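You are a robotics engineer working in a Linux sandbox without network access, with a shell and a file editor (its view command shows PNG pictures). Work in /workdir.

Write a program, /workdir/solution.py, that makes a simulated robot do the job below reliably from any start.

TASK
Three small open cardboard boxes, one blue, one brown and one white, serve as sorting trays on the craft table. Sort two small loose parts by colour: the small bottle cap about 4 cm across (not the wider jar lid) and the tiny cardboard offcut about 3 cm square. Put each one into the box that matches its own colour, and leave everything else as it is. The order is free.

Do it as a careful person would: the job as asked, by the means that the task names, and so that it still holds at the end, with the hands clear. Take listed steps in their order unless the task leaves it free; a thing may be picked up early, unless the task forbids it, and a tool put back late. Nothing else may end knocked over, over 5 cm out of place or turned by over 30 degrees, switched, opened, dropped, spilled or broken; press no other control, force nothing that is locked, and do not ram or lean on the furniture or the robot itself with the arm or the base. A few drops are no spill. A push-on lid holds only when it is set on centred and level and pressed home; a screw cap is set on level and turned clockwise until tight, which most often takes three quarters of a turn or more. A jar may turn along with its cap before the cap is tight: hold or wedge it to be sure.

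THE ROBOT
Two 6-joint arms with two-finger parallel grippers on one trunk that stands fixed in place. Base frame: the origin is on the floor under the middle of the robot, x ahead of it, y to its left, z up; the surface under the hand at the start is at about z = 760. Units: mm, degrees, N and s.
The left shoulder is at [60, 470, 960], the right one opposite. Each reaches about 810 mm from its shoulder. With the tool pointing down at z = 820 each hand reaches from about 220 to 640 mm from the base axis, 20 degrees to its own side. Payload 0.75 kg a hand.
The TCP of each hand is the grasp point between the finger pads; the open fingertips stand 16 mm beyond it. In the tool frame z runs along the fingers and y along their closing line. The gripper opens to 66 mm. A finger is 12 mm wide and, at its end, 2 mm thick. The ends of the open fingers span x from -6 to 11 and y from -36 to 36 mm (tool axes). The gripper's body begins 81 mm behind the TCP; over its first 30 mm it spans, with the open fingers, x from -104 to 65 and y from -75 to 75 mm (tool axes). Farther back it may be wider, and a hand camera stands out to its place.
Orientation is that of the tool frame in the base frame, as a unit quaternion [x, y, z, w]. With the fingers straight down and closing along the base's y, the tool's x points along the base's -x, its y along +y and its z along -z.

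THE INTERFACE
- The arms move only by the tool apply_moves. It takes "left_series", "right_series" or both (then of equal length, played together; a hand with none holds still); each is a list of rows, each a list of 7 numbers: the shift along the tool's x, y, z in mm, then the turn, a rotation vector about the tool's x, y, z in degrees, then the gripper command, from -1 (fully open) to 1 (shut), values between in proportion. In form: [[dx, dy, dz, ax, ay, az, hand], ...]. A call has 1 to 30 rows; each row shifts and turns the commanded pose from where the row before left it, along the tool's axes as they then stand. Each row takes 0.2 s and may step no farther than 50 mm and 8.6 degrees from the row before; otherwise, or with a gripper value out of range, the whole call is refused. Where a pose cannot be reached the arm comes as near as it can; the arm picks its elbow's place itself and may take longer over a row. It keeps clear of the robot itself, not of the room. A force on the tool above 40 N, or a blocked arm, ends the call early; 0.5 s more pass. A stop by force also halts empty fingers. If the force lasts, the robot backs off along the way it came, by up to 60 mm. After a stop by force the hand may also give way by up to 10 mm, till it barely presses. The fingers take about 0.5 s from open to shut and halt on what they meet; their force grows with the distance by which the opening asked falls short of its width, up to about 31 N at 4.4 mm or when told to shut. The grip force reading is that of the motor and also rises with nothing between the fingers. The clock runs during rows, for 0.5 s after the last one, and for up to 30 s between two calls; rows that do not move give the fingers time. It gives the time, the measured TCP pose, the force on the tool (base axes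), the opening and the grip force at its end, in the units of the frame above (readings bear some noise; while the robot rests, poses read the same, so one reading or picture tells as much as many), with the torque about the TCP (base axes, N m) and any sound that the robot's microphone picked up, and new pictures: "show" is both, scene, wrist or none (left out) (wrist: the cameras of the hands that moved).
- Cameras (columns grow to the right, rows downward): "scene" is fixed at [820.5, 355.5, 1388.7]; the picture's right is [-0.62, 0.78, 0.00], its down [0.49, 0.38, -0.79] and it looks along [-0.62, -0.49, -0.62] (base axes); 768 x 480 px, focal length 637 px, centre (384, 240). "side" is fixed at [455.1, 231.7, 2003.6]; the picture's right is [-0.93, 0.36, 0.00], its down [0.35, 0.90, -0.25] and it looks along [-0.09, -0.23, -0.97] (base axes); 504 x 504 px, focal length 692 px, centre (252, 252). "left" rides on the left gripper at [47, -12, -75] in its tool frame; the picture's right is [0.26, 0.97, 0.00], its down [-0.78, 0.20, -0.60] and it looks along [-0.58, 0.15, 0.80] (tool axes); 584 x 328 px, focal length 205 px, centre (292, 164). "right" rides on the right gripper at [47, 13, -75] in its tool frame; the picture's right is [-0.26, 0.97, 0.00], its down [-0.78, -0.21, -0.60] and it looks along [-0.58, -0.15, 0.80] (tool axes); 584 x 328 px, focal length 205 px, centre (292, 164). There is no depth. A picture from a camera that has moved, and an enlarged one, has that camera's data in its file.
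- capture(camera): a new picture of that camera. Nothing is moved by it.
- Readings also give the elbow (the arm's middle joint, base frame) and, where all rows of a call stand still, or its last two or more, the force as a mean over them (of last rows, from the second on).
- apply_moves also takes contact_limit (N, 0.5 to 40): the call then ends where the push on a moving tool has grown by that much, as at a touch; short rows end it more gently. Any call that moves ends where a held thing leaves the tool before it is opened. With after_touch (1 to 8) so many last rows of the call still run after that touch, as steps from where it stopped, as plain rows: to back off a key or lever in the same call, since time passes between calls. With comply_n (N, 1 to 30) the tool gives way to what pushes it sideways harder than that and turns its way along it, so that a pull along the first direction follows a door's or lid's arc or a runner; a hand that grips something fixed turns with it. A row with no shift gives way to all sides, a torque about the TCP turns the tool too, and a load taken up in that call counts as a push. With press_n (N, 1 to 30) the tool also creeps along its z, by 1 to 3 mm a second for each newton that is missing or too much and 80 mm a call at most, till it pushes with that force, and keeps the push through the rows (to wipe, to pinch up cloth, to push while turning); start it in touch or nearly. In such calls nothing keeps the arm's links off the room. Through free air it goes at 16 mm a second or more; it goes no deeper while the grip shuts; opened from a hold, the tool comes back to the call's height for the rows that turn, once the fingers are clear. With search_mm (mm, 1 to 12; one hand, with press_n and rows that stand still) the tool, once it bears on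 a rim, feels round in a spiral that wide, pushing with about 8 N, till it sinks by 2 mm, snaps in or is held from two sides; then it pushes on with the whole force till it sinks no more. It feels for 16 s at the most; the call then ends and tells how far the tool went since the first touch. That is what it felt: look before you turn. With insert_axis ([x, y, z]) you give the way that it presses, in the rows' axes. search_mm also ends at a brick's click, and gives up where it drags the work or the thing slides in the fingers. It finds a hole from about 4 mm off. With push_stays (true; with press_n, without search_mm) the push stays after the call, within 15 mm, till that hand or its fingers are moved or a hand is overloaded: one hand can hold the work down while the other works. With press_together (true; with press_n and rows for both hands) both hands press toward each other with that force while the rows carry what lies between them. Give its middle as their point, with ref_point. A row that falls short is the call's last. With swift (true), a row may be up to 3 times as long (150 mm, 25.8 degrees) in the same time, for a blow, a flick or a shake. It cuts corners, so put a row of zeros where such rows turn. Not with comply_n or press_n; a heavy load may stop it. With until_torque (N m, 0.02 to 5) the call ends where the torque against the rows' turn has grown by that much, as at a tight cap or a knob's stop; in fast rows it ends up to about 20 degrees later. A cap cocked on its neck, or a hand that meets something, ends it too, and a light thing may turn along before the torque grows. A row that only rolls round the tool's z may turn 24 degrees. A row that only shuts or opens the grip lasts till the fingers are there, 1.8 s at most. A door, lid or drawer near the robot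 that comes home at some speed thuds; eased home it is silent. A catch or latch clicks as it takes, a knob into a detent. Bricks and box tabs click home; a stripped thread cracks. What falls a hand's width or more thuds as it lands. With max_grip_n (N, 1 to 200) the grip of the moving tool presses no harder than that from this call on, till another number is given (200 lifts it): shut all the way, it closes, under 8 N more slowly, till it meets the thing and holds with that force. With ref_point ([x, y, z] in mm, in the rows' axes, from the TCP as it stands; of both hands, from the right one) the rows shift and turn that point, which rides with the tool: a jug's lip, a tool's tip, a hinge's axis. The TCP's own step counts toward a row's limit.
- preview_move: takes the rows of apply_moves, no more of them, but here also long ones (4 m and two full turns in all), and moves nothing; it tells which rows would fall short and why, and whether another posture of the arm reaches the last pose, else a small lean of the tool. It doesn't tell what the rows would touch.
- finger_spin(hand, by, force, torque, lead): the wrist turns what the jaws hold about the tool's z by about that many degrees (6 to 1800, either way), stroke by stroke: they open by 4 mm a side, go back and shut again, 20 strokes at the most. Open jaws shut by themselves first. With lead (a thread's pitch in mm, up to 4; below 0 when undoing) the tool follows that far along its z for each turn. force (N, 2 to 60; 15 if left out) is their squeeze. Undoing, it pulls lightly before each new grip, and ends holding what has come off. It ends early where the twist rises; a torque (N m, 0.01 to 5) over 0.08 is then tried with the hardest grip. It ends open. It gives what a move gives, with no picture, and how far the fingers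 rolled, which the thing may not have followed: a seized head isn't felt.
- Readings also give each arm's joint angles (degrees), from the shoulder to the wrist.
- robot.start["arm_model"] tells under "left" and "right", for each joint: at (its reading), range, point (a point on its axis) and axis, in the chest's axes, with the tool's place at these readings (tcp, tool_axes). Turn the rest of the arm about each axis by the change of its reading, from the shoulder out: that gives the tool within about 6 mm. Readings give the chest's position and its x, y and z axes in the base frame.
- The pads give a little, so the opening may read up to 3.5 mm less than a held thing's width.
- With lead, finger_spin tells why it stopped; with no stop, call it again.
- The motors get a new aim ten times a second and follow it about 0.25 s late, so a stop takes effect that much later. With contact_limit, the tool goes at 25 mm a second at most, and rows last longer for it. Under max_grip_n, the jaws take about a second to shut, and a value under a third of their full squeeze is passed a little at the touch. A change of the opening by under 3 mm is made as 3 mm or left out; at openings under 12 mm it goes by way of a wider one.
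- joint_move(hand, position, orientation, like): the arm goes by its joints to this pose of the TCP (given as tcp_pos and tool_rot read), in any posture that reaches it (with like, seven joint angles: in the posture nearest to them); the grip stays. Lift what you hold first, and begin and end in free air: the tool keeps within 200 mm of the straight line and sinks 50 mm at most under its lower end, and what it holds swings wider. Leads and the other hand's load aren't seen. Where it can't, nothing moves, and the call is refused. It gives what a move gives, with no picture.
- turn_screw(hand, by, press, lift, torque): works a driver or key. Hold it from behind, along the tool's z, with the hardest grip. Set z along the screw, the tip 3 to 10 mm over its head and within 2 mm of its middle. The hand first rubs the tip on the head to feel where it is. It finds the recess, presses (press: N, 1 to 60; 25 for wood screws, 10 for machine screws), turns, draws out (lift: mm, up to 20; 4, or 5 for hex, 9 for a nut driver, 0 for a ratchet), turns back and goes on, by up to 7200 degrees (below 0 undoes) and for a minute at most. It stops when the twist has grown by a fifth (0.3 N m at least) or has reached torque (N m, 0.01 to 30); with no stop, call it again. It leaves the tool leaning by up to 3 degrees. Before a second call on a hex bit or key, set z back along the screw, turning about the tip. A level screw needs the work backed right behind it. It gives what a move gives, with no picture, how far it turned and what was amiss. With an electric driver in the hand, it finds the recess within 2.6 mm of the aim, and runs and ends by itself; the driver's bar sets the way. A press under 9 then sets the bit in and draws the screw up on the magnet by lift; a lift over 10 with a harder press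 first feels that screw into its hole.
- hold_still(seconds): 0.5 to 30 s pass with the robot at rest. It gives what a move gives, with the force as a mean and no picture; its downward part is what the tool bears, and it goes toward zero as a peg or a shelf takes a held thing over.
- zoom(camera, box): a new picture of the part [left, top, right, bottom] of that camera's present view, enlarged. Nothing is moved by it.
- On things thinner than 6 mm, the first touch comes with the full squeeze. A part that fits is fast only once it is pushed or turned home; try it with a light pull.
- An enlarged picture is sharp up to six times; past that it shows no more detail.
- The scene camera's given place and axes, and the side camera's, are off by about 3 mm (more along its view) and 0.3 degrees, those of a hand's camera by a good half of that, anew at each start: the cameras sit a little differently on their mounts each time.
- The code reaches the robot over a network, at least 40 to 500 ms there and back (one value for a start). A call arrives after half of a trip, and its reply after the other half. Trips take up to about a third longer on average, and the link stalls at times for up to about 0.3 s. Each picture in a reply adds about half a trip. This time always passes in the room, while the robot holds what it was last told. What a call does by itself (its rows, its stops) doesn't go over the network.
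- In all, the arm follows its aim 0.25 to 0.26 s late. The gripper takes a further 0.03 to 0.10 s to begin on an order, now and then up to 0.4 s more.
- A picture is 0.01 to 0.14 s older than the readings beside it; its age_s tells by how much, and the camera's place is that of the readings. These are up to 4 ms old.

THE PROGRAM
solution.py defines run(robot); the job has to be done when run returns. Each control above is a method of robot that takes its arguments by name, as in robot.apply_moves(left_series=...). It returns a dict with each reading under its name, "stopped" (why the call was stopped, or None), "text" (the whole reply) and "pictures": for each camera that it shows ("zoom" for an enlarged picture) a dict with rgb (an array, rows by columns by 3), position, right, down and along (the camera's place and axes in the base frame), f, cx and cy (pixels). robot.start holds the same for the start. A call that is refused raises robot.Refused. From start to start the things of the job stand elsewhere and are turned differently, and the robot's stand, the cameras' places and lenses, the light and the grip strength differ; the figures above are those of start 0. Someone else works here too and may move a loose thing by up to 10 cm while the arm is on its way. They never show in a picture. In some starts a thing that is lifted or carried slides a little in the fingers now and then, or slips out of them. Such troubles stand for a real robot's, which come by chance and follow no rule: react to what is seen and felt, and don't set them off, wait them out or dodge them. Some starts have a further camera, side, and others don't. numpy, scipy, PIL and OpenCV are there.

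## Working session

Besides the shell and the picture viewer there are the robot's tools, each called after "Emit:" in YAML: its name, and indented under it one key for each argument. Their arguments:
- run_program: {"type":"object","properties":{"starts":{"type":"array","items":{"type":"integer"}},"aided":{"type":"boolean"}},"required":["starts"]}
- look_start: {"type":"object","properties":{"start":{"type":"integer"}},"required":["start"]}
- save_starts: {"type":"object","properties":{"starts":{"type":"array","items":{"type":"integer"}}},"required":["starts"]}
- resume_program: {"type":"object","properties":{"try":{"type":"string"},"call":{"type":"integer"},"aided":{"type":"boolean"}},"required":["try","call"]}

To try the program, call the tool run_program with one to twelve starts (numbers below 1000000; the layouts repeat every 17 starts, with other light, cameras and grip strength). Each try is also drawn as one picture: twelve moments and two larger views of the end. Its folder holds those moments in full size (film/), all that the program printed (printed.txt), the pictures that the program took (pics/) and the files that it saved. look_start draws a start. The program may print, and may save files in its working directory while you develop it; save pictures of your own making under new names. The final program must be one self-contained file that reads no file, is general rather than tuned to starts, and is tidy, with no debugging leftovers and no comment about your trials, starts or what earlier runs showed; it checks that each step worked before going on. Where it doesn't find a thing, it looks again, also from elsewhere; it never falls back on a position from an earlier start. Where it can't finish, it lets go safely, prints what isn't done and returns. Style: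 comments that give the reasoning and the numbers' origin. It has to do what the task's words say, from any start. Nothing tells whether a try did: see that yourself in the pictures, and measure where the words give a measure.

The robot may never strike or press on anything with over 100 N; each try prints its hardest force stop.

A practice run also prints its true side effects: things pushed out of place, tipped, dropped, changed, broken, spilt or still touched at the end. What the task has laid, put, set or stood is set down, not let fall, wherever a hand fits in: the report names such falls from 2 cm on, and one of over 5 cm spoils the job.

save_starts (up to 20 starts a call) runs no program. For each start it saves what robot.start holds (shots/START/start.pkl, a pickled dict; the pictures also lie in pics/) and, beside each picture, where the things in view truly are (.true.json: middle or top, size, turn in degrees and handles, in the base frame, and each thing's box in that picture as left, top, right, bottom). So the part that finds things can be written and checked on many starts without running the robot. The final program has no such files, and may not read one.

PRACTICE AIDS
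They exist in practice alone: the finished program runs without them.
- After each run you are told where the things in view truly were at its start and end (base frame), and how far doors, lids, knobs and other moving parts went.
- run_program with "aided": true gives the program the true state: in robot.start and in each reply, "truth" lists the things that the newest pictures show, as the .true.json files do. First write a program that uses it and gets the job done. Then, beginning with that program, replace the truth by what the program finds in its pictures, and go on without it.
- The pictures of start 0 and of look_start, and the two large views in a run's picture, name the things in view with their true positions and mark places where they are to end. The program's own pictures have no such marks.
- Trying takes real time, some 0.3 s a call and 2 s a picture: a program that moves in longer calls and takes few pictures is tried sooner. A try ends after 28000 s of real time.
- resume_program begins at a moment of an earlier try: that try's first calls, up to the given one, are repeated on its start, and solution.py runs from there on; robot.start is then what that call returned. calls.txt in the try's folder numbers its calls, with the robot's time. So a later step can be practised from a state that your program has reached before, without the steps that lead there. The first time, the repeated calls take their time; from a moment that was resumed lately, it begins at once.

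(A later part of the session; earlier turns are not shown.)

```bash
cd /workdir && cat build.sh && cat src/a_head.py src/b_vision.py
```

```text
#!/bin/bash
cd /workdir; cat src/[a-e]_*.py > solution.py; [ "$1" = dev ] && cat dev/trailer.py >> solution.py; python3 -c "import solution" && wc -l solution.py
"""Sort the bottle cap and the cardboard offcut into the boxes of their own colour.

The scene camera gives a first map of the boxes and the parts.  The arm readings are some
millimetres and degrees off, so each hand picture is registered on the boxes' edges, which
tells where that hand truly is.  A part is then found again from close by, pinched off the
table, checked, set down on the floor of its box and looked at there.  Whatever fails a
check is searched for and done again.  Units: mm, degrees, N; base frame unless noted.
"""
from copy import copy
from dataclasses import dataclass, replace
from itertools import product

import cv2
import numpy as np
from scipy.ndimage import gaussian_filter1d
from scipy.optimize import least_squares
from scipy.spatial.transform import Rotation

TABLE_Z = 760.0             # from the robot's description; the last millimetres are felt
WORK_AREA = (190, 700, -420, 420)   # x and y limits: the table as far as the hands reach
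UP = np.array([0.0, 0.0, 1.0])

# Sizes of the things, measured in enlarged pictures.
BOX_SIZE = {"blue": (100, 80, 50), "brown": (100, 80, 50), "white": (130, 100, 70)}
WALL = 3.2                  # thickness of the boxes' walls and floors; the rims are half round
PART_COLOUR = {"cap": "blue", "offcut": "brown"}
PART_SIZE = {"cap": (34, 34, 16), "offcut": (28.5, 28.5, 4)}    # the offcut's mean sides

# The gripper, in tool axes.  The fingers are wedges; their slopes were measured side-on.
TIP = np.array([3.5, 0.0, 16.0])    # the middle between the two fingertips
FULL_OPENING = 66.0
GRIP_FORCE = 7.0            # holds a few grams many times over, and crushes neither part
RELEASE_SPARE = 7.0         # opening beyond the part's width: the pads give up to 3.5 of it

CRUISE_Z = TABLE_Z + 105    # fingertips in transit: 35 over the tallest box
LOOK_Z = TABLE_Z + 180      # from here a hand's camera takes in a whole box


def turn(vector):
    """Rotation matrix of a rotation vector in degrees."""
    return Rotation.from_rotvec(vector, degrees=True).as_matrix()


def turn_vector(matrix):
    return Rotation.from_matrix(matrix).as_rotvec(degrees=True)


def ramp(value, low, high):
    return np.clip((value - low) / (high - low), 0, 1)


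def finger_section(height, opening):
    """Corners (tool axes) of both fingers' cross-sections this far behind their tips."""
    back, front = -2 - 0.33 * height, 9 + 0.24 * height + np.clip(0.4 * (height - 50), 0, 6)
    inner = opening / 2 + 0.08 * height
    outer = opening / 2 + min(2 + 0.42 * height, 27)
    return np.array([[[x, side * y, TIP[2] - height] for x in (back, front) for y in (inner, outer)]
                     for side in (-1, 1)])


@dataclass
class Thing:
    """An upright prism: a box or one of the parts.  `foot` is the height it stands at."""
    name: str
    colour: str
    size: tuple
    xy: np.ndarray = None
    yaw: float = 0.0
    foot: float = TABLE_Z
    score: float = 0.0      # how well the picture agreed with it, up to 1

    @property
    def top(self):
        return self.foot + self.size[2]

    def point(self, z):
        return np.array([*self.xy, z])

    def ring(self, z, inset=0.0):
        """The corners of the footprint, anticlockwise, at height z."""
        if self.name == "cap":
            angles = np.linspace(0, 2 * np.pi, 24, endpoint=False)
            unit = np.column_stack([np.cos(angles), np.sin(angles)])
        else:
            unit = np.array([[1, -1], [1, 1], [-1, 1], [-1, -1]])
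        flat = unit * (np.array(self.size[:2]) / 2 - inset) @ turn(UP * self.yaw)[:2, :2].T
        return np.column_stack([flat + self.xy, np.full(len(flat), z)])

    def corners(self, inset=0.0):
        return np.vstack([self.ring(self.foot, inset), self.ring(self.top - inset, inset)])

    def outside(self, points):
        """Level distance of points from the footprint's outline; below 0 within it."""
        local = (np.asarray(points)[..., :2] - self.xy) @ turn(UP * self.yaw)[:2, :2]
        gap = np.abs(local) - np.array(self.size[:2]) / 2
        return np.linalg.norm(np.maximum(gap, 0), axis=-1) + np.minimum(gap.max(axis=-1), 0)


# ---------------------------------------------------------------------------- seeing

class View:
    """A picture with its camera's pose, and how much each pixel has of each box colour."""

    def __init__(self, picture, fingers=()):
        self.position = np.array(picture["position"], float)
        self.axes = np.array([picture[key] for key in ("right", "down", "along")], float)
        self.focal = picture["f"]
        self.centre = np.array([picture["cx"], picture["cy"]]) - 0.5    # as array indices
        self.rgb = picture["rgb"].astype(np.float32)
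        self.free = np.ones(self.rgb.shape[:2], np.float32)             # 0 where hidden
        for finger in fingers:
            self.paint(self.free, finger, 0)
        self.free = cv2.erode(self.free, np.ones((7, 7)))
        self.classify()

    def classify(self):
        """Colours are log ratios against the table, so light and colour cast drop out.

        Against it, brown card has 0.16 more of `yellow` (a ratio that shade leaves alone),
        blue things have 0.8 more of `blue`, and white or grey ones 0.3.
        """
        red, green, blue = cv2.GaussianBlur(np.log(self.rgb + 8), (0, 0), 0.8).transpose(2, 0, 1)
        tones = np.dstack([(red + green + blue) / 3, 2 * green - red - blue, blue - red])
        clipped = ramp(np.exp(red) - 8, 242, 252)       # overexposed wood turns yellow
        x, y = self.on_plane(np.dstack(np.mgrid[:red.shape[0], :red.shape[1]][::-1]), TABLE_Z)
        table = tones[(x > 280) & (x < 700) & (abs(y) < 400) & (self.free > 0) & (clipped < 0.5)]
        if len(table) < 500:
            table = tones.reshape(-1, 3)
        bright = table[table[:, 0] >= np.median(table[:, 0])]
        light, yellow, blue = (tones - np.median(bright, axis=0)).transpose(2, 0, 1)
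        self.colour = {
            "blue": ramp(blue, 0.3, 0.6) * ramp(light, -2.3, -1.8),
            "brown": ramp(yellow, 0.04, 0.12) * ramp(blue, 0.1, -0.05) * (1 - clipped),
            "white": ramp(blue, 0.0, 0.15) * ramp(blue, 0.7, 0.55) * ramp(light, -1.6, -1.2),
        }
        self.light = light
        self.robot = (light < -1.1) & (blue > 0.1) & (blue < 0.55)      # dark and grey
        self.edge_tones = np.dstack([light, 2 * yellow, blue])          # of like grain

    def project(self, points):
        local = (points - self.position) @ self.axes.T
        return self.centre + self.focal * local[..., :2] / np.maximum(local[..., 2:], 1)

    def on_plane(self, pixels, z):
        """x and y of the points at height z that these pixels show."""
        rays = (pixels - self.centre) / self.focal @ self.axes[:2] + self.axes[2]
        reach = (z - self.position[2]) / np.minimum(rays[..., 2], -1e-3)
        return self.position[0] + reach * rays[..., 0], self.position[1] + reach * rays[..., 1]

    def paint(self, image, points, value):
        hull = cv2.convexHull(np.round(self.project(points) * 8).astype(np.int32))
        cv2.fillConvexPoly(image, hull, value, shift=3)

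    def sample(self, image, pixels):
        """The image's values at the pixels; 0 outside of it."""
        rows = pixels.reshape(-1, *pixels.shape[-2:]).astype(np.float32)
        values = cv2.remap(image, rows[..., 0], rows[..., 1], cv2.INTER_LINEAR)
        return values.reshape(pixels.shape[:-1] + image.shape[2:])

    def plan(self, area, z, grid):
        """A grid over the area at height z, and its pixels: to redraw the picture from above."""
        xy = np.dstack(np.meshgrid(np.arange(*area[:2], grid), np.arange(*area[2:], grid)))
        return xy, self.project(np.dstack([xy, np.full(xy.shape[:2], z)]))

    def moved(self, rotation, shift, pivot):
        """The same picture with its camera turned about the pivot and shifted."""
        other = copy(self)
        other.axes = self.axes @ rotation.T
        other.position = pivot + rotation @ (self.position - pivot) + shift
        return other

    def clear_of(self, things):
        """Mask of the pixels that show neither the robot nor one of these things."""
        mask = self.free * ~self.robot
        for thing in things:
            self.paint(mask, thing.corners(inset=-1.5), 0)
        return mask


def around(xy, radius):
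    return xy[0] - radius, xy[0] + radius, xy[1] - radius, xy[1] + radius


def stencil(points, half):
    """The filled hull of points (in cells from the middle), in a square of 2 * half + 1 cells."""
    fine = np.zeros((8 * half + 4,) * 2, np.float32)
    hull = cv2.convexHull(np.round((points + half) * 4 + 1.5).astype(np.int32))
    cv2.fillConvexPoly(fine, hull, 1)
    return cv2.resize(fine, None, fx=0.25, fy=0.25, interpolation=cv2.INTER_AREA)


def correlate(image, kernel):
    return cv2.filter2D(image, -1, kernel, borderType=cv2.BORDER_CONSTANT)


def search_box(view, box, area, yaws=range(0, 180, 5)):
    """The best place for the box's rim: edges along all four sides, its colour within."""
    grid = 2.5
    half = int(np.hypot(*box.size[:2]) / 2 / grid) + 3
    xy, pixels = view.plan(np.add(area, np.array([-1, 1, -1, 1]) * half * grid), box.top, grid)
    seen = view.sample(view.free, pixels)
    colour = view.sample(view.colour[box.colour], pixels) * seen
    tones = cv2.GaussianBlur(view.sample(view.edge_tones, pixels), (0, 0), 0.7)
    dy, dx = np.gradient(tones, axis=(0, 1)) * (cv2.erode(seen, np.ones((5, 5))) > 0.99)[..., None]
    xx, yy, xy2 = (dx * dx).sum(axis=2), (dy * dy).sum(axis=2), 2 * (dx * dy).sum(axis=2)
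    best = replace(box, score=0.0)
    for yaw in yaws:
        axes = turn(UP * yaw)[:2, :2].astype(np.float32)
        slope = [np.sqrt(np.abs(c * c * xx + c * s * xy2 + s * s * yy)) for c, s in axes.T]
        rim = replace(box, xy=np.zeros(2), yaw=yaw).ring(0, WALL / 2)[:, :2] / grid
        edges = 0
        for k in (0, 1):
            side = stencil(np.vstack([rim[k:k + 2] + axes[:, k] * d for d in (-0.7, 0.7)]), half)
            sides = side + side[::-1, ::-1]
            contrast = ramp(slope[k] - slope[1 - k], 0, 0.07)
            edges = edges + correlate(contrast, sides / sides.sum()) / 2
        inside = stencil(rim, half)
        fill = correlate(colour, inside) / (correlate(seen, inside) + 0.05 * inside.sum())
        score = (edges * fill)[half:-half, half:-half]
        peak = np.unravel_index(score.argmax(), score.shape)
        if score[peak] > best.score:
            best = replace(box, xy=xy[half:, half:][peak], yaw=float(yaw), score=float(score[peak]))
    return best


def match_outline(view, part, evidence, clear, radius):
    """Slide the part's outline over the evidence (0 to 1 a pixel) around where it stands.

    Evidence inside the outline counts for a place, its lack against it, and so does evidence
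    just outside: that rules out the larger jar lid and card pieces.  Hidden pixels don't
    count, but some of the surroundings have to be in sight.
    """
    grid, band = 0.75, 8.0
    shrink = (view.position[2] - part.top) / (view.position[2] - part.foot)
    slant = (part.xy - view.position[:2]) * (shrink - 1)        # where its foot appears
    half = int((np.hypot(*part.size[:2]) / 2 + np.abs(slant).max() + band) / grid) + 1
    xy, pixels = view.plan(around(part.xy, radius + half * grid), part.top, grid)
    seen, present = view.sample(clear, pixels), view.sample(evidence * clear, pixels)
    disc = cv2.getStructuringElement(cv2.MORPH_ELLIPSE, (2 * int(band / grid) + 1,) * 2)
    best = replace(part, score=0.0)
    for yaw in [0] if part.name == "cap" else range(0, 90, 3):
        top = replace(part, yaw=yaw).ring(0)[:, :2] - part.xy
        inside = stencil(np.vstack([top, top * shrink + slant]) / grid, half)
        outside = cv2.dilate(inside, disc) - inside
        score = (correlate(present, 2 * inside - 1.5 * outside) - correlate(seen, inside)) / inside.sum()
        score *= ramp(correlate(seen, outside) / outside.sum(), 0.1, 0.4)
        score = score[half:-half, half:-half]
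        peak = np.unravel_index(score.argmax(), score.shape)
        if score[peak] > best.score:
            best = replace(part, xy=xy[half:, half:][peak], yaw=float(yaw), score=float(score[peak]))
    return best


def search_part(view, part, evidence, clear, area):
    """The best match for the part in the area; its outline is tried at the likeliest blobs."""
    grid, width = 2.0, part.size[0]
    xy, pixels = view.plan(area, part.top, grid)
    present = view.sample(evidence * clear, pixels)
    blobs = np.subtract(*(cv2.GaussianBlur(present, (0, 0), share * width / grid, borderType=cv2.BORDER_CONSTANT)
                          for share in (0.25, 0.7)))
    best = replace(part, score=0.0)
    for _ in range(6):
        peak = np.unravel_index(blobs.argmax(), blobs.shape)
        if blobs[peak] < 0.15:
            break
        match = match_outline(view, replace(part, xy=xy[peak]), evidence, clear, width / 2)
        best = max(best, match, key=lambda thing: thing.score)
        blobs[np.linalg.norm(xy - xy[peak], axis=2) < width] = 0
    return best


def box_edges(box, eye):
    """The edges of a box that stand out sharply from this eye point, in pieces (n, 2, 3).

    These are the far side of each round rim, the foot of each wall that faces the eye,
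    and the two upright edges of the outline.
    """
    rim, foot = box.ring(box.top - WALL / 2, WALL / 2), box.ring(box.foot)
    along = np.roll(foot, -1, axis=0) - foot
    along /= np.linalg.norm(along, axis=1, keepdims=True)
    facing = np.sum(np.cross(along, UP) * (eye - foot), axis=1) > 0
    edges = []
    for i in range(4):
        ends = [i, (i + 1) % 4]
        aside = np.cross(along[i], eye - rim[i])
        aside *= WALL / 2 / np.linalg.norm(aside) * (-1 if facing[i] else 1)
        edges.append((rim[ends] + aside, 5))
        if facing[i]:
            edges.append((foot[ends], 4))
        if facing[i] != facing[i - 1]:
            edges.append((np.array([foot[i], foot[i] + UP * box.size[2]]), 2))
    pieces = []
    for (a, b), count in edges:
        points = a + np.linspace(0.08, 0.92, count + 1)[:, None] * (b - a)
        pieces += zip(points[:-1], points[1:])
    return np.array(pieces)


def find_edges(view, box, others, reach):
    """Look for each piece of the box's edges within `reach` pixels of where it should be.

    Gives the pieces' middles in the box's own axes, the pixels where they were found, their
    normals in the picture, and how many pieces the box has in all.
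    """
    clear = view.free.copy()
    for other in others:
        if np.linalg.norm(other.xy - view.position[:2]) < np.linalg.norm(box.xy - view.position[:2]):
            view.paint(clear, other.corners(), 0)
    pieces = box_edges(box, view.position)
    a, b = view.project(pieces[:, 0]), view.project(pieces[:, 1])
    normal = (b - a)[:, ::-1] * [1, -1] / np.maximum(np.linalg.norm(b - a, axis=1, keepdims=True), 1e-6)
    offsets = np.arange(-reach, reach + 0.1, 0.25)
    line = a[:, None] + np.linspace(0, 1, 7)[:, None] * (b - a)[:, None]
    pixels = line[:, :, None] + offsets[:, None] * normal[:, None, None]
    profile = gaussian_filter1d(view.sample(view.edge_tones, pixels).mean(axis=1), 2, axis=1, order=1, mode="nearest")
    contrast = np.linalg.norm(profile, axis=2) / 0.25
    peak = (contrast * np.exp(-0.3 * (offsets / reach) ** 2)).argmax(axis=1)
    good = (view.sample(clear, pixels).min(axis=(1, 2)) > 0.99) & (contrast.max(axis=1) > 0.03)
    middle = pieces.mean(axis=1)
    found = view.project(middle) + offsets[peak, None] * normal
    own = (middle - box.point(0)) @ turn(UP * box.yaw)
    return own[good], found[good], normal[good], len(pieces)


def fit_boxes(view, boxes, known=None, pivot=np.zeros(3), slack=(0.0, 0.0)):
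    """Pull the boxes' edges onto the picture's edges, by moving the boxes and the camera.

    The camera may shift and turn about the pivot by some `slack` (mm, degrees).  A box keeps
    within about 2 mm and 1 degree of its place in `known`, if it has one there.  Gives the
    camera's rotation and shift, and the fitted boxes; a box's score is the share of its
    edges that were found within a pixel.
    """
    known = known or {}
    scale = np.array([slack[1]] * 3 + [slack[0]] * 3)

    def unpack(x):
        rotation, shift = turn((x[:6] * scale)[:3]), (x[:6] * scale)[3:]
        placed = [replace(box, xy=box.xy + d[:2], yaw=box.yaw + d[2])
                  for box, d in zip(boxes, x[6:].reshape(-1, 3))]
        return rotation, shift, view.moved(rotation, shift, pivot), placed

    def misfits(camera, placed):
        return [np.sum((camera.project(box.point(0) + own @ turn(UP * box.yaw).T) - found) * normal, axis=1)
                for box, (own, found, normal, _) in zip(placed, edges)]

    def cost(x):
        camera, placed = unpack(x)[2:]
        pixels = np.concatenate(misfits(camera, placed)) / 0.6      # the edges' scatter
        strays = [[*(box.xy - known[box.colour].xy) / 2, (box.yaw - known[box.colour].yaw + 90) % 180 - 90]
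                  for box in placed if box.colour in known]
        return np.concatenate([pixels / (1 + pixels ** 2) ** 0.4, x[:6], x[6:] / 30, np.ravel(strays)])

    x = np.zeros(6 + 3 * len(boxes))
    for reach in (6, 4, 3, 3):
        camera, placed = unpack(x)[2:]
        edges = [find_edges(camera, box, placed, reach) for box in placed]
        x = least_squares(cost, x, max_nfev=20).x
    rotation, shift, camera, placed = unpack(x)
    return rotation, shift, [replace(box, score=np.sum(np.abs(misfit) < 1) / edge[3])
                             for box, misfit, edge in zip(placed, misfits(camera, placed), edges)]
```

```bash
cd /workdir && cat src/c_arm.py src/d_plan.py
```

```text
# ---------------------------------------------------------------------------- moving

SHOULDER = {"left": np.array([60.0, 470.0, 960.0]), "right": np.array([60.0, -470.0, 960.0])}
UPPER_ARM, FOREARM, WRIST_TO_TCP = 306.0, 300.0, 200.0      # from robot.start["arm_model"]
# Nearer to the straight arm (606), the elbow's friction reads as a force that stops a move.
REACH = 580.0
# How far a joint's command has to lead it before it moves, upward and downward in angle:
# some three quarters of what was measured, so that taking up this slack never overshoots.
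LEAD = np.array([[0.12, 0.45, 0.35, 0.25, 0.2, 0.15], [-0.12, -1.5, -0.3, -0.25, -0.2, -0.15]])
POINTING_DOWN = np.diag([-1.0, 1.0, -1.0])


class Setback(Exception):
    """A step did not work out; the part is then looked for anew."""


@dataclass
class Pose:
    """The middle between the fingertips, and yaw, pitch and roll from pointing straight down."""
    tip: np.ndarray
    angles: np.ndarray

    @property
    def axes(self):
        return Rotation.from_euler("ZYX", self.angles, degrees=True).as_matrix() @ POINTING_DOWN

    def place(self, points):
        """Base coordinates of points that are given in the tool's axes."""
        return self.tip + (points - TIP) @ self.axes.T

    def raised_to(self, z):
        """This pose drawn back along the fingers until their tips are at height z."""
        along = self.axes[:, 2]
        return Pose(self.tip + along * (z - self.tip[2]) / along[2], self.angles)


def joints_of(tcp, axes, shoulder):
    """Waist, shoulder, elbow and the three wrist angles for a pose of the TCP."""
    x, y, z = tcp - WRIST_TO_TCP * axes[:, 2] - shoulder
    cosine = (x * x + y * y + z * z - UPPER_ARM ** 2 - FOREARM ** 2) / (2 * UPPER_ARM * FOREARM)
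    elbow = np.arccos(np.clip(cosine, -1, 1))
    lift = np.arctan2(np.hypot(x, y), z) - np.arctan2(FOREARM * np.sin(elbow), UPPER_ARM + FOREARM * np.cos(elbow))
    waist = np.arctan2(y, x)
    wrist = Rotation.from_euler("ZY", [waist, lift + elbow]).inv() * Rotation.from_matrix(axes)
    return np.degrees([waist, lift, elbow, *wrist.as_euler("ZYZ")])


def tcp_of(joints, shoulder):
    """The inverse of joints_of."""
    upper = Rotation.from_euler("ZY", joints[:2], degrees=True)
    fore = upper * Rotation.from_euler("Y", joints[2], degrees=True)
    axes = (fore * Rotation.from_euler("ZYZ", joints[3:], degrees=True)).as_matrix()
    return shoulder + upper.apply(UP * UPPER_ARM) + fore.apply(UP * FOREARM) + WRIST_TO_TCP * axes[:, 2], axes


def wrapped(angles):
    return (angles + 180) % 360 - 180


class Arm:
    """One arm, moved by true poses: it allows for the readings' error and the joints' slack."""

    def __init__(self, robot, side):
        self.robot, self.side, self.shoulder = robot, side, SHOULDER[side]
        self.outward = np.sign(self.shoulder[1])
        self.reply = robot.start
        self.command = self.reading()       # rows add up on the command, not on the reading
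        self.grip = -1.0
        self.twist, self.offset = np.eye(3), np.zeros(3)    # from the read TCP to the true one
        self.registered = False
        self.load = None                    # corners of the held part, in the tool's axes

    def read(self, name):
        return np.array(self.reply[f"{self.side}_{name}"], float)

    def reading(self):
        return self.read("tcp_pos"), Rotation.from_quat(self.read("tool_rot")).as_matrix()

    @property
    def pose(self):
        tcp, axes = self.reading()
        axes = self.twist @ axes
        angles = Rotation.from_matrix(axes @ POINTING_DOWN).as_euler("ZYX", degrees=True)
        return Pose(tcp + self.offset + axes @ TIP, angles)

    def as_read(self, pose):
        return pose.place(np.zeros(3)) - self.offset, self.twist.T @ pose.axes

    def stretch(self, pose):
        """Distance from the shoulder to the wrist; the pose may hold many tips at once."""
        tcp, axes = self.as_read(pose)
        return np.linalg.norm(tcp - WRIST_TO_TCP * axes[:, 2] - self.shoulder, axis=-1)

    def joints(self):
        return joints_of(*self.reading(), self.shoulder)

    def lead(self):
        return wrapped(joints_of(*self.command, self.shoulder) - self.joints())

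    def send(self, commands, rest=1, **options):
        """Run through commanded poses, in rows well within the limits of 50 mm and 8.6 degrees."""
        rows = []
        for tcp, axes in commands:
            shift, spin = tcp - self.command[0], turn_vector(self.command[1].T @ axes)
            count = int(max(np.linalg.norm(shift) / 45, np.linalg.norm(spin) / 8.4)) + 1
            rows += [[*(self.command[1] @ turn(spin * i / count)).T @ shift / count, *spin / count, self.grip]
                     for i in range(count)]
            self.command = tcp, axes
        rows = np.array(rows + [[0] * 6 + [self.grip]] * rest, float).tolist()
        for first in range(0, len(rows), 30):
            self.reply = self.robot.apply_moves(**{f"{self.side}_series": rows[first:first + 30]}, **options)
            if self.reply["stopped"]:
                self.command = self.reading()       # a stop puts the command about there
                raise Setback(f"the {self.side} arm {self.reply['stopped']}")

    def move(self, goal, step=25.0):
        """Go straight to the pose.  A joint that turns back is first given its slack."""
        start, joints, lead = self.pose, self.joints(), self.lead()
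        count = int(max(np.linalg.norm(goal.tip - start.tip) / step, np.abs(goal.angles - start.angles).max() / 7)) + 1
        commands = []
        for share in np.arange(1, count + 1) / count:
            waypoint = Pose(start.tip + share * (goal.tip - start.tip), start.angles + share * (goal.angles - start.angles))
            change = wrapped(joints_of(*self.as_read(waypoint), self.shoulder) - joints)
            lead = np.where(change > 0.08, np.maximum(lead, LEAD[0]), lead)
            lead = np.where(change < -0.08, np.minimum(lead, LEAD[1]), lead)
            if not commands:
                commands.append(tcp_of(joints + lead, self.shoulder))
            joints = joints + change
            commands.append(tcp_of(joints + lead, self.shoulder))
        self.send(commands)

    def miss(self, goal):
        """How far the tips are off the line along the goal's fingers."""
        return np.linalg.norm(goal.raised_to(self.pose.tip[2]).tip - self.pose.tip)

    def settle(self, goal, tolerance=1.5, step=25.0):
        """Move, and correct till the readings agree; the height matters less than the line."""
        for _ in range(4):
            self.move(goal, step)
            if self.miss(goal) < tolerance and abs(self.pose.tip[2] - goal.tip[2]) < 2 * tolerance:
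                break

    def travel(self, goal):
        """Rise above the boxes, cross over and come down to the goal."""
        if self.pose.tip[2] < min(CRUISE_Z, goal.tip[2]) - 10:
            self.settle(self.pose.raised_to(min(CRUISE_Z, goal.tip[2])), tolerance=4, step=12)
        self.settle(goal, tolerance=4)

    def lower(self, goal):
        """Creep along the fingers toward the goal; tell whether something stopped them.

        Friction drowns a light touch in the force reading, but the tips then stall while
        their command goes on.  Each millimetre of that presses with about 1.6 N.
        """
        free_lead, stalled = self.lead(), 0.0
        for _ in range(15):
            z = self.pose.tip[2]
            step = min(2.5, z - goal.tip[2])
            if step < 0.8:
                break
            self.move(Pose(goal.tip, self.pose.angles).raised_to(z - step))
            short = self.pose.tip[2] - (z - step)
            if short < 0.3 * step:
                free_lead, stalled = self.lead(), 0.0
            elif (stalled := stalled + short) > 3.5:
                self.send([tcp_of(self.joints() + free_lead, self.shoulder)])       # ease off
                return True
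        return False

    def open_to(self, width):
        self.grip = float(np.clip(1 - 2 * width / FULL_OPENING, -1, 1))
        self.send([], rest=3)

    def shut(self, force):
        self.grip = 1.0
        self.send([], rest=8, max_grip_n=force)

    def park(self):
        """High up at the arm's own side, out of the scene camera's and the other hand's way."""
        goal = Pose(np.array([300.0, 370.0 * self.outward, 1050.0]), np.zeros(3))
        if np.linalg.norm(goal.tip - self.pose.tip) > 40:
            if self.pose.tip[2] < CRUISE_Z - 10:
                self.settle(self.pose.raised_to(CRUISE_Z), tolerance=4, step=12)
            self.move(goal, step=35)

    def view(self):
        """A new picture of the hand's camera, with the pose corrected as far as that is known."""
        picture = self.robot.capture(camera=self.side)["pictures"][self.side]
        tcp, axes = self.reading()
        sections = [finger_section(height, self.read("width")) for height in (0, 50, 62, 74)]
        hiding = [finger for pair in zip(sections, sections[1:]) for finger in np.concatenate(pair, axis=1)]
        if self.load is not None:
            hiding.append(self.load + 0.2 * (self.load - self.load.mean(axis=0)))
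        return View(picture, [tcp + points @ axes.T for points in hiding]).moved(self.twist, self.offset, tcp)


# ---------------------------------------------------------------------------- planning

def hand_points(opening):
    """Points on the hull around both fingers, and under the body and the camera (tool axes)."""
    points = []
    for height in range(0, 76, 5):
        corners = finger_section(height, opening).reshape(-1, 3)
        low, high = corners.min(axis=0), corners.max(axis=0)
        points += product(np.linspace(low[0], high[0], 3), (low[1], high[1]), [low[2]])
        points += product((low[0], high[0]), np.linspace(low[1], high[1], 7)[1:-1], [low[2]])
    points += product((-28, 0, 28), np.linspace(-75, 75, 7), [-81])     # the fingers' rail
    points += product((37, 50, 65), (-25, 0, 25), [-63])                # the camera
    points += product((-104, -75, -50), (-30, 0, 30), [-81])            # the housing opposite
    return np.array(points)


def clearance(points, obstacles, within=None):
    """Least gap between points (..., n, 3) and the obstacles; they're to stay inside `within`."""
    gap = np.full(points.shape[:-2], 50.0)
    for thing in obstacles:
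        level = thing.outside(points)
        level = -level - WALL if thing is within else level
        gap = np.minimum(gap, np.maximum(level, points[..., 2] - thing.top).min(axis=-1))
    return gap


@dataclass
class Plan:
    pose: Pose
    opening: float
    cost: float


def best_plan(arm, options, obstacles, within, load=np.zeros((0, 3))):
    """The cheapest of the options: (cost, opening, angles, tips, the tips' own costs).

    A gap under 7 mm, twice what the hand may miss its aim by, costs a point a millimetre.
    Leaning costs too, but far places are only reached that way.
    """
    best, hands = Plan(None, 0, np.inf), {}
    for cost, opening, angles, tips, tip_costs in sorted(options, key=lambda option: option[0]):
        if cost >= best.cost:
            break
        poses = Pose(tips, angles)
        back = poses.axes[:, 2] * (CRUISE_Z - tips[0, 2]) / poses.axes[2, 2]
        reachable = np.maximum(arm.stretch(poses), arm.stretch(Pose(tips + back, angles))) < REACH
        if not reachable.any():
            continue
        if opening not in hands:
            hands[opening] = np.vstack([hand_points(opening), load])
        tips, tip_costs = tips[reachable], tip_costs[reachable]
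        gaps = clearance(Pose(tips[:, None], angles).place(hands[opening]), obstacles, within)
        costs = cost + tip_costs + np.maximum(7 - gaps, 0) + 3 * np.maximum(1 - gaps, 0)
        if costs.min() < best.cost:
            best = Plan(Pose(tips[costs.argmin()], angles), opening, costs.min())
    return best


def square_yaws(yaw):
    """The yaws that are square to this one and that the wrists have room for."""
    return [y for y in yaw % 90 + np.arange(-180, 181, 90) if abs(y) <= 100]


def plan_grasp(arm, part, obstacles, within, avoid):
    """Where to pinch the part.  Both tips stay level, as the offcut is only 4 mm thick."""
    is_cap = part.name == "cap"
    shifts = np.array([0.0] if is_cap else [0, -2, 2, -4, 4, -6, 6])    # along the offcut's side
    options = []
    for yaw, pitch, spare in product(np.arange(-90, 91, 10) if is_cap else square_yaws(part.yaw),
                                     range(-32, 33, 4), (24, 18, 12)):
        tips = part.point(part.foot + (4 if is_cap else 0)) + np.outer(shifts, turn(UP * yaw)[:, 0])
        cost = 0.15 * abs(pitch) + 0.01 * abs(yaw) + 0.2 * (24 - spare)
        cost += sum(4 for failed in avoid if abs(wrapped(2 * (yaw - failed))) < 50)
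        options.append((cost, part.size[0] + spare, np.array([yaw, pitch, 0.0]), tips, 0.3 * abs(shifts)))
    return best_plan(arm, options, obstacles, within)


def plan_release(arm, load, width, box, obstacles):
    """Where to let go on the box's floor: the opened hand and its load have to fit the walls."""
    shifts = np.array(list(product(range(-21, 22, 3), repeat=2)))
    shifts = shifts[np.linalg.norm(shifts, axis=1) < 23]
    tips_and_load = np.vstack([finger_section(0, width).reshape(-1, 3), load])
    options = []
    for angles in product(square_yaws(box.yaw), range(-32, 33, 4), range(-24, 25, 4)):
        angles = np.array(angles, float)
        hang = Pose(np.zeros(3), angles).place(tips_and_load)[:, 2].min()
        tips = np.column_stack([box.xy + shifts, np.full(len(shifts), box.foot + WALL - hang)])
        cost = 0.1 * np.hypot(angles[1], 1.3 * angles[2]) + 0.005 * abs(angles[0])
        options.append((cost, width + RELEASE_SPARE, angles, tips, 0.04 * np.linalg.norm(shifts, axis=1)))
    return best_plan(arm, options, obstacles, box, load)


def plan_look(arm, xy, z):
    """A pose with the tips at height z that has the place in the open part of the picture."""
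    outward = xy - arm.shoulder[:2]
    outward /= np.linalg.norm(outward)
    for lean in range(0, 50, 4):
        angles = np.array([0.0, -lean * outward[0], lean * outward[1]])
        pose = Pose(np.array([xy[0] - 15, xy[1], TABLE_Z + 30]), angles).raised_to(z)
        if arm.stretch(pose) < REACH - 15:
            return pose
    raise Setback(f"the {arm.side} hand cannot look at {np.round(xy)}")
```

```bash
cd /workdir && cat src/e_job.py dev/trailer.py dev/util.py; ls runs
```

```text
# ---------------------------------------------------------------------------- the job

class Job:
    def __init__(self, robot):
        self.robot = robot
        self.arms = [Arm(robot, side) for side in SHOULDER]
        self.boxes = {}         # by colour, where they were last seen
        self.parts = {}         # by name, likewise

    def obstacles(self, part):
        return [*self.boxes.values(), *(other for other in self.parts.values() if other.name != part.name)]

    def survey(self):
        """Map the boxes and the parts with the scene camera."""
        for arm in self.arms:
            arm.park()
        view = View(self.robot.capture(camera="scene")["pictures"]["scene"])
        for colour, size in BOX_SIZE.items():
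            box = search_box(view, Thing("box", colour, size), WORK_AREA)
            if box.score > 0.45:
                self.boxes[colour] = fit_boxes(view, [box])[2][0]
        for name, colour in PART_COLOUR.items():
            part = search_part(view, Thing(name, colour, PART_SIZE[name]), view.colour[colour],
                               view.clear_of(self.boxes.values()), WORK_AREA)
            if part.score > 0.1:
                self.parts[name] = part

    def look(self, arm):
        """Take a hand picture; correct the arm's pose and the map from the boxes in it."""
        view = arm.view()
        radius, turns = (20, np.arange(-4, 5, 2)) if arm.registered else (70, np.arange(-12, 13, 3))
        found = [search_box(view, box, around(box.xy, radius), box.yaw + turns) for box in self.boxes.values()]
        found = [box for box in found if box.score > 0.3]
        self.seen = []
        if found:
            pivot = arm.reading()[0] + arm.offset
            rotation, shift, found = fit_boxes(view, found, self.boxes, pivot, (2.5, 0.6) if arm.registered else (8, 4))
            found = [box for box in found if box.score > 0.3]
            if found:
                view = view.moved(rotation, shift, pivot)
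                arm.twist, arm.offset, arm.registered = rotation @ arm.twist, arm.offset + shift, True
                self.boxes.update({box.colour: box for box in found})
                self.seen = [box.colour for box in found]
        return view

    def sight(self, arm, part, radius):
        view = self.look(arm)
        found = search_part(view, part, view.colour[part.colour], view.clear_of(self.boxes.values()), around(part.xy, radius))
        if found.score < 0.45:
            raise Setback(f"the {part.name} is not where it was seen")
        self.parts[part.name] = found
        return found

    def choose_arm(self, part, box):
        def cost(arm):
            grasp = plan_grasp(arm, part, self.obstacles(part), None, [])
            if grasp.pose is None:
                return np.inf
            load = TIP + (part.corners() - grasp.pose.tip) @ grasp.pose.axes
            return grasp.cost + plan_release(arm, load, part.size[0], box, list(self.boxes.values())).cost
        return min(self.arms, key=cost)

    def pick(self, arm, part):
        plan = plan_grasp(arm, part, self.obstacles(part), None, [])
        for _ in range(4):
            arm.travel(plan.pose.raised_to(CRUISE_Z))
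            part = self.sight(arm, part, 130)
            plan = plan_grasp(arm, part, self.obstacles(part), None, [])
            if arm.miss(plan.pose) < 12 and np.abs(arm.pose.angles - plan.pose.angles).max() < 10:
                break
        arm.open_to(plan.opening)
        goal = plan.pose
        for height in (65, 25):
            arm.settle(goal.raised_to(part.foot + height), step=12)
            again = self.sight(arm, part, 40)
            if np.linalg.norm(again.xy - part.xy) > 7:
                raise Setback(f"the {part.name} has been moved")
            goal, part = Pose(goal.tip + [*(again.xy - part.xy), 0], goal.angles), again
        arm.settle(goal.raised_to(part.foot + 9), step=6)
        touched = arm.lower(goal if part.name == "cap" else goal.raised_to(part.foot - 7))
        self.look(arm)
        arm.shut(GRIP_FORCE)
        if abs(arm.read("width") - part.size[0]) > 7:
            raise Setback(f"the fingers missed the {part.name}")
        arm.load = TIP + (part.corners() - arm.pose.tip) @ arm.pose.axes
        arm.load[:, 1] -= arm.load[:, 1].mean()
        arm.settle(arm.pose.raised_to(CRUISE_Z), tolerance=4, step=10)

    def place(self, arm, part):
        width = float(arm.read("width"))
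        for _ in range(4):
            plan = plan_release(arm, arm.load, width, self.boxes[part.colour], list(self.boxes.values()))
            if arm.miss(plan.pose) < 8 and np.abs(arm.pose.angles - plan.pose.angles).max() < 6:
                break
            arm.travel(plan.pose.raised_to(CRUISE_Z))
            self.look(arm)
        box, goal = self.boxes[part.colour], plan.pose
        for z in (box.top + 15, box.top - 20, goal.tip[2] + 7):
            arm.settle(goal.raised_to(z), step=8)
        arm.lower(goal.raised_to(goal.tip[2] - 5))
        self.look(arm)
        arm.load = None
        arm.open_to(plan.opening)
        arm.settle(arm.pose.raised_to(box.top + 15), tolerance=3, step=6)
        arm.open_to(FULL_OPENING)
        self.look(arm)
        arm.travel(plan_look(arm, box.xy, CRUISE_Z + 20))
        self.look(arm)

    def sort(self, name):
        self.survey()
        part = self.parts[name]
        box = self.boxes[part.colour]
        arm = self.choose_arm(part, box)
        arm.travel(plan_look(arm, box.xy, LOOK_Z))
        self.look(arm)
        self.pick(arm, part)
        self.place(arm, part)
        del self.parts[name]


def run(robot):
    job = Job(robot)
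    for name in PART_SIZE:
        try:
            job.sort(name)
        except Setback as setback:
            print(setback)
    for arm in job.arms:
        arm.park()


# ======== DEV ONLY
import pickle as _pk, time as _time, traceback as _tb
np.set_printoptions(precision=1, suppress=True, linewidth=200)
_LOG = []
def _f(t):
    if isinstance(t, Thing): return f"{t.name[:3]}/{t.colour[:2]} {t.xy} {t.yaw:.1f} s{t.score:.2f}"
    if isinstance(t, Pose): return f"{t.tip}{t.angles}"
    if isinstance(t, Plan): return f"plan {_f(t.pose)} o{t.opening:.0f} c{t.cost:.1f}"
    if isinstance(t, Arm): return t.side
    if isinstance(t, View): return 'view'
    return str(t)[:100]
class _Proxy:
    def __init__(s, r): s._r = r; s.start = r.start; s.Refused = r.Refused; s.n = 0; _LOG.append(('start', {}, r.start))
    def __getattr__(s, n):
        f = getattr(s._r, n)
        def g(**k):
            r = f(**k); s.n += 1; _LOG.append((n, k, r))
            if r.get('stopped'): print('   STOP', s.n, r['stopped'])
            for kk in r:
                if 'sound' in kk or 'heard' in kk: print('   SOUND', kk, str(r[kk]))
            return r
        return g
def _wrap(cls, name, after):
    f = getattr(cls, name) if cls else globals()[name]
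    def g(*a, **k):
        t0 = _time.time(); r = f(*a, **k); after(r, _time.time() - t0, *a); return r
    if cls: setattr(cls, name, g)
    else: globals()[name] = g
def _mv(r, dt, s, goal, *a):
    print(f"  mv#{s.robot.n} {s.side[0]} {_f(goal)} err {s.pose.tip-goal.tip}{s.pose.angles-goal.angles} lead {s.lead()} F {s.read('wrist_force')} w{s.read('width')}")
_wrap(Arm, 'move', _mv)
_wrap(Arm, 'lower', lambda r, dt, s, g: print('LOWER', r, _f(s.pose)))
_wrap(Arm, 'shut', lambda r, dt, s, g: print('SHUT', s.read('width'), s.read('finger_force'), _f(s.pose)))
_wrap(Arm, 'open_to', lambda r, dt, s, g: print('OPEN', round(g, 1), s.read('width')))
def _lk(r, dt, s, arm, *a):
    _LOG.append(('view', dict(n=arm.robot.n, side=arm.side, position=r.position, axes=r.axes, boxes={k: vars(b) for k, b in s.boxes.items()}, free=r.free > 0, load=arm.load, pose=vars(arm.pose)), None))
    print(f"LOOK#{arm.robot.n} {turn_vector(arm.twist)} {arm.offset}", [_f(s.boxes[c]) for c in getattr(s, 'seen', [])], f'{dt:.1f}s')
_wrap(Job, 'look', _lk)
_wrap(Job, 'survey', lambda r, dt, s, *a: print('SURVEY', [_f(t) for t in [*s.boxes.values(), *s.parts.values()]], f'{dt:.1f}s'))
for _n in ('search_part', 'plan_grasp', 'plan_release'):
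    _wrap(None, _n, lambda r, dt, *a, _n=_n: print(_n, _f(a[0]), _f(r), f'{dt:.1f}s'))
_run = run
def run(robot):
    try:
        _run(_Proxy(robot))
    finally:
        _pk.dump(_LOG, open('log.pkl', 'wb'))
import pickle,json,numpy as np,cv2
def load(i): return pickle.load(open(f'/workdir/shots/{i}/start.pkl','rb'))
def truth(i):
    out={}
    for c in ['scene','side','left','right']:
        try: t=json.load(open(f'/workdir/shots/{i}/pics/000_{c}.true.json'))
        except Exception: continue
        for o in t['things']:
            n=o['name']
            if n=='lid': n='cap' if o['size'][0]<50 else 'jarlid'
            out[n]=o
    return out
def proj(p,X):
    d=np.asarray(X,float)-p['position']
    z=d@p['along']
    return np.stack([p['cx']+p['f']*(d@p['right'])/z,p['cy']+p['f']*(d@p['down'])/z],-1)
def corners(o):
    c=np.array(o['centre']);s=np.array(o['size'])/2;a=np.radians(o['yaw'])
    R=np.array([[np.cos(a),-np.sin(a),0],[np.sin(a),np.cos(a),0],[0,0,1]])
    return np.array([c+R@(s*[i,j,k]) for k in(-1,1) for i,j in((-1,-1),(1,-1),(1,1),(-1,1))])
ED=[(0,1),(1,2),(2,3),(3,0),(4,5),(5,6),(6,7),(7,4),(0,4),(1,5),(2,6),(3,7)]
def draw(p,t,scale=1,names=('cap','cardboard offcut','blue cardboard box','brown cardboard box','white cardboard box')):
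    im=cv2.resize(p['rgb'],None,fx=scale,fy=scale,interpolation=cv2.INTER_CUBIC)
    for n in names:
        if n not in t: continue
        u=proj(p,corners(t[n]))*scale
        for a,b in ED: cv2.line(im,tuple((u[a]*16).astype(int)),tuple((u[b]*16).astype(int)),(0,255,0),1,cv2.LINE_AA,4)
    return im
def rect(p,x0,x1,y0,y1,z,s,img=None):
    X,Y=np.meshgrid(np.arange(x0,x1,s),np.arange(y1,y0,-s))
    u=proj(p,np.stack([X,Y,np.full_like(X,z,dtype=float)],-1)).astype(np.float32)-0.5
    return cv2.remap(p['rgb'] if img is None else img,u[...,0],u[...,1],cv2.INTER_LINEAR)
import os
def allstarts(): return sorted(int(d) for d in os.listdir('/workdir/shots'))
003_start20
004_start19
```

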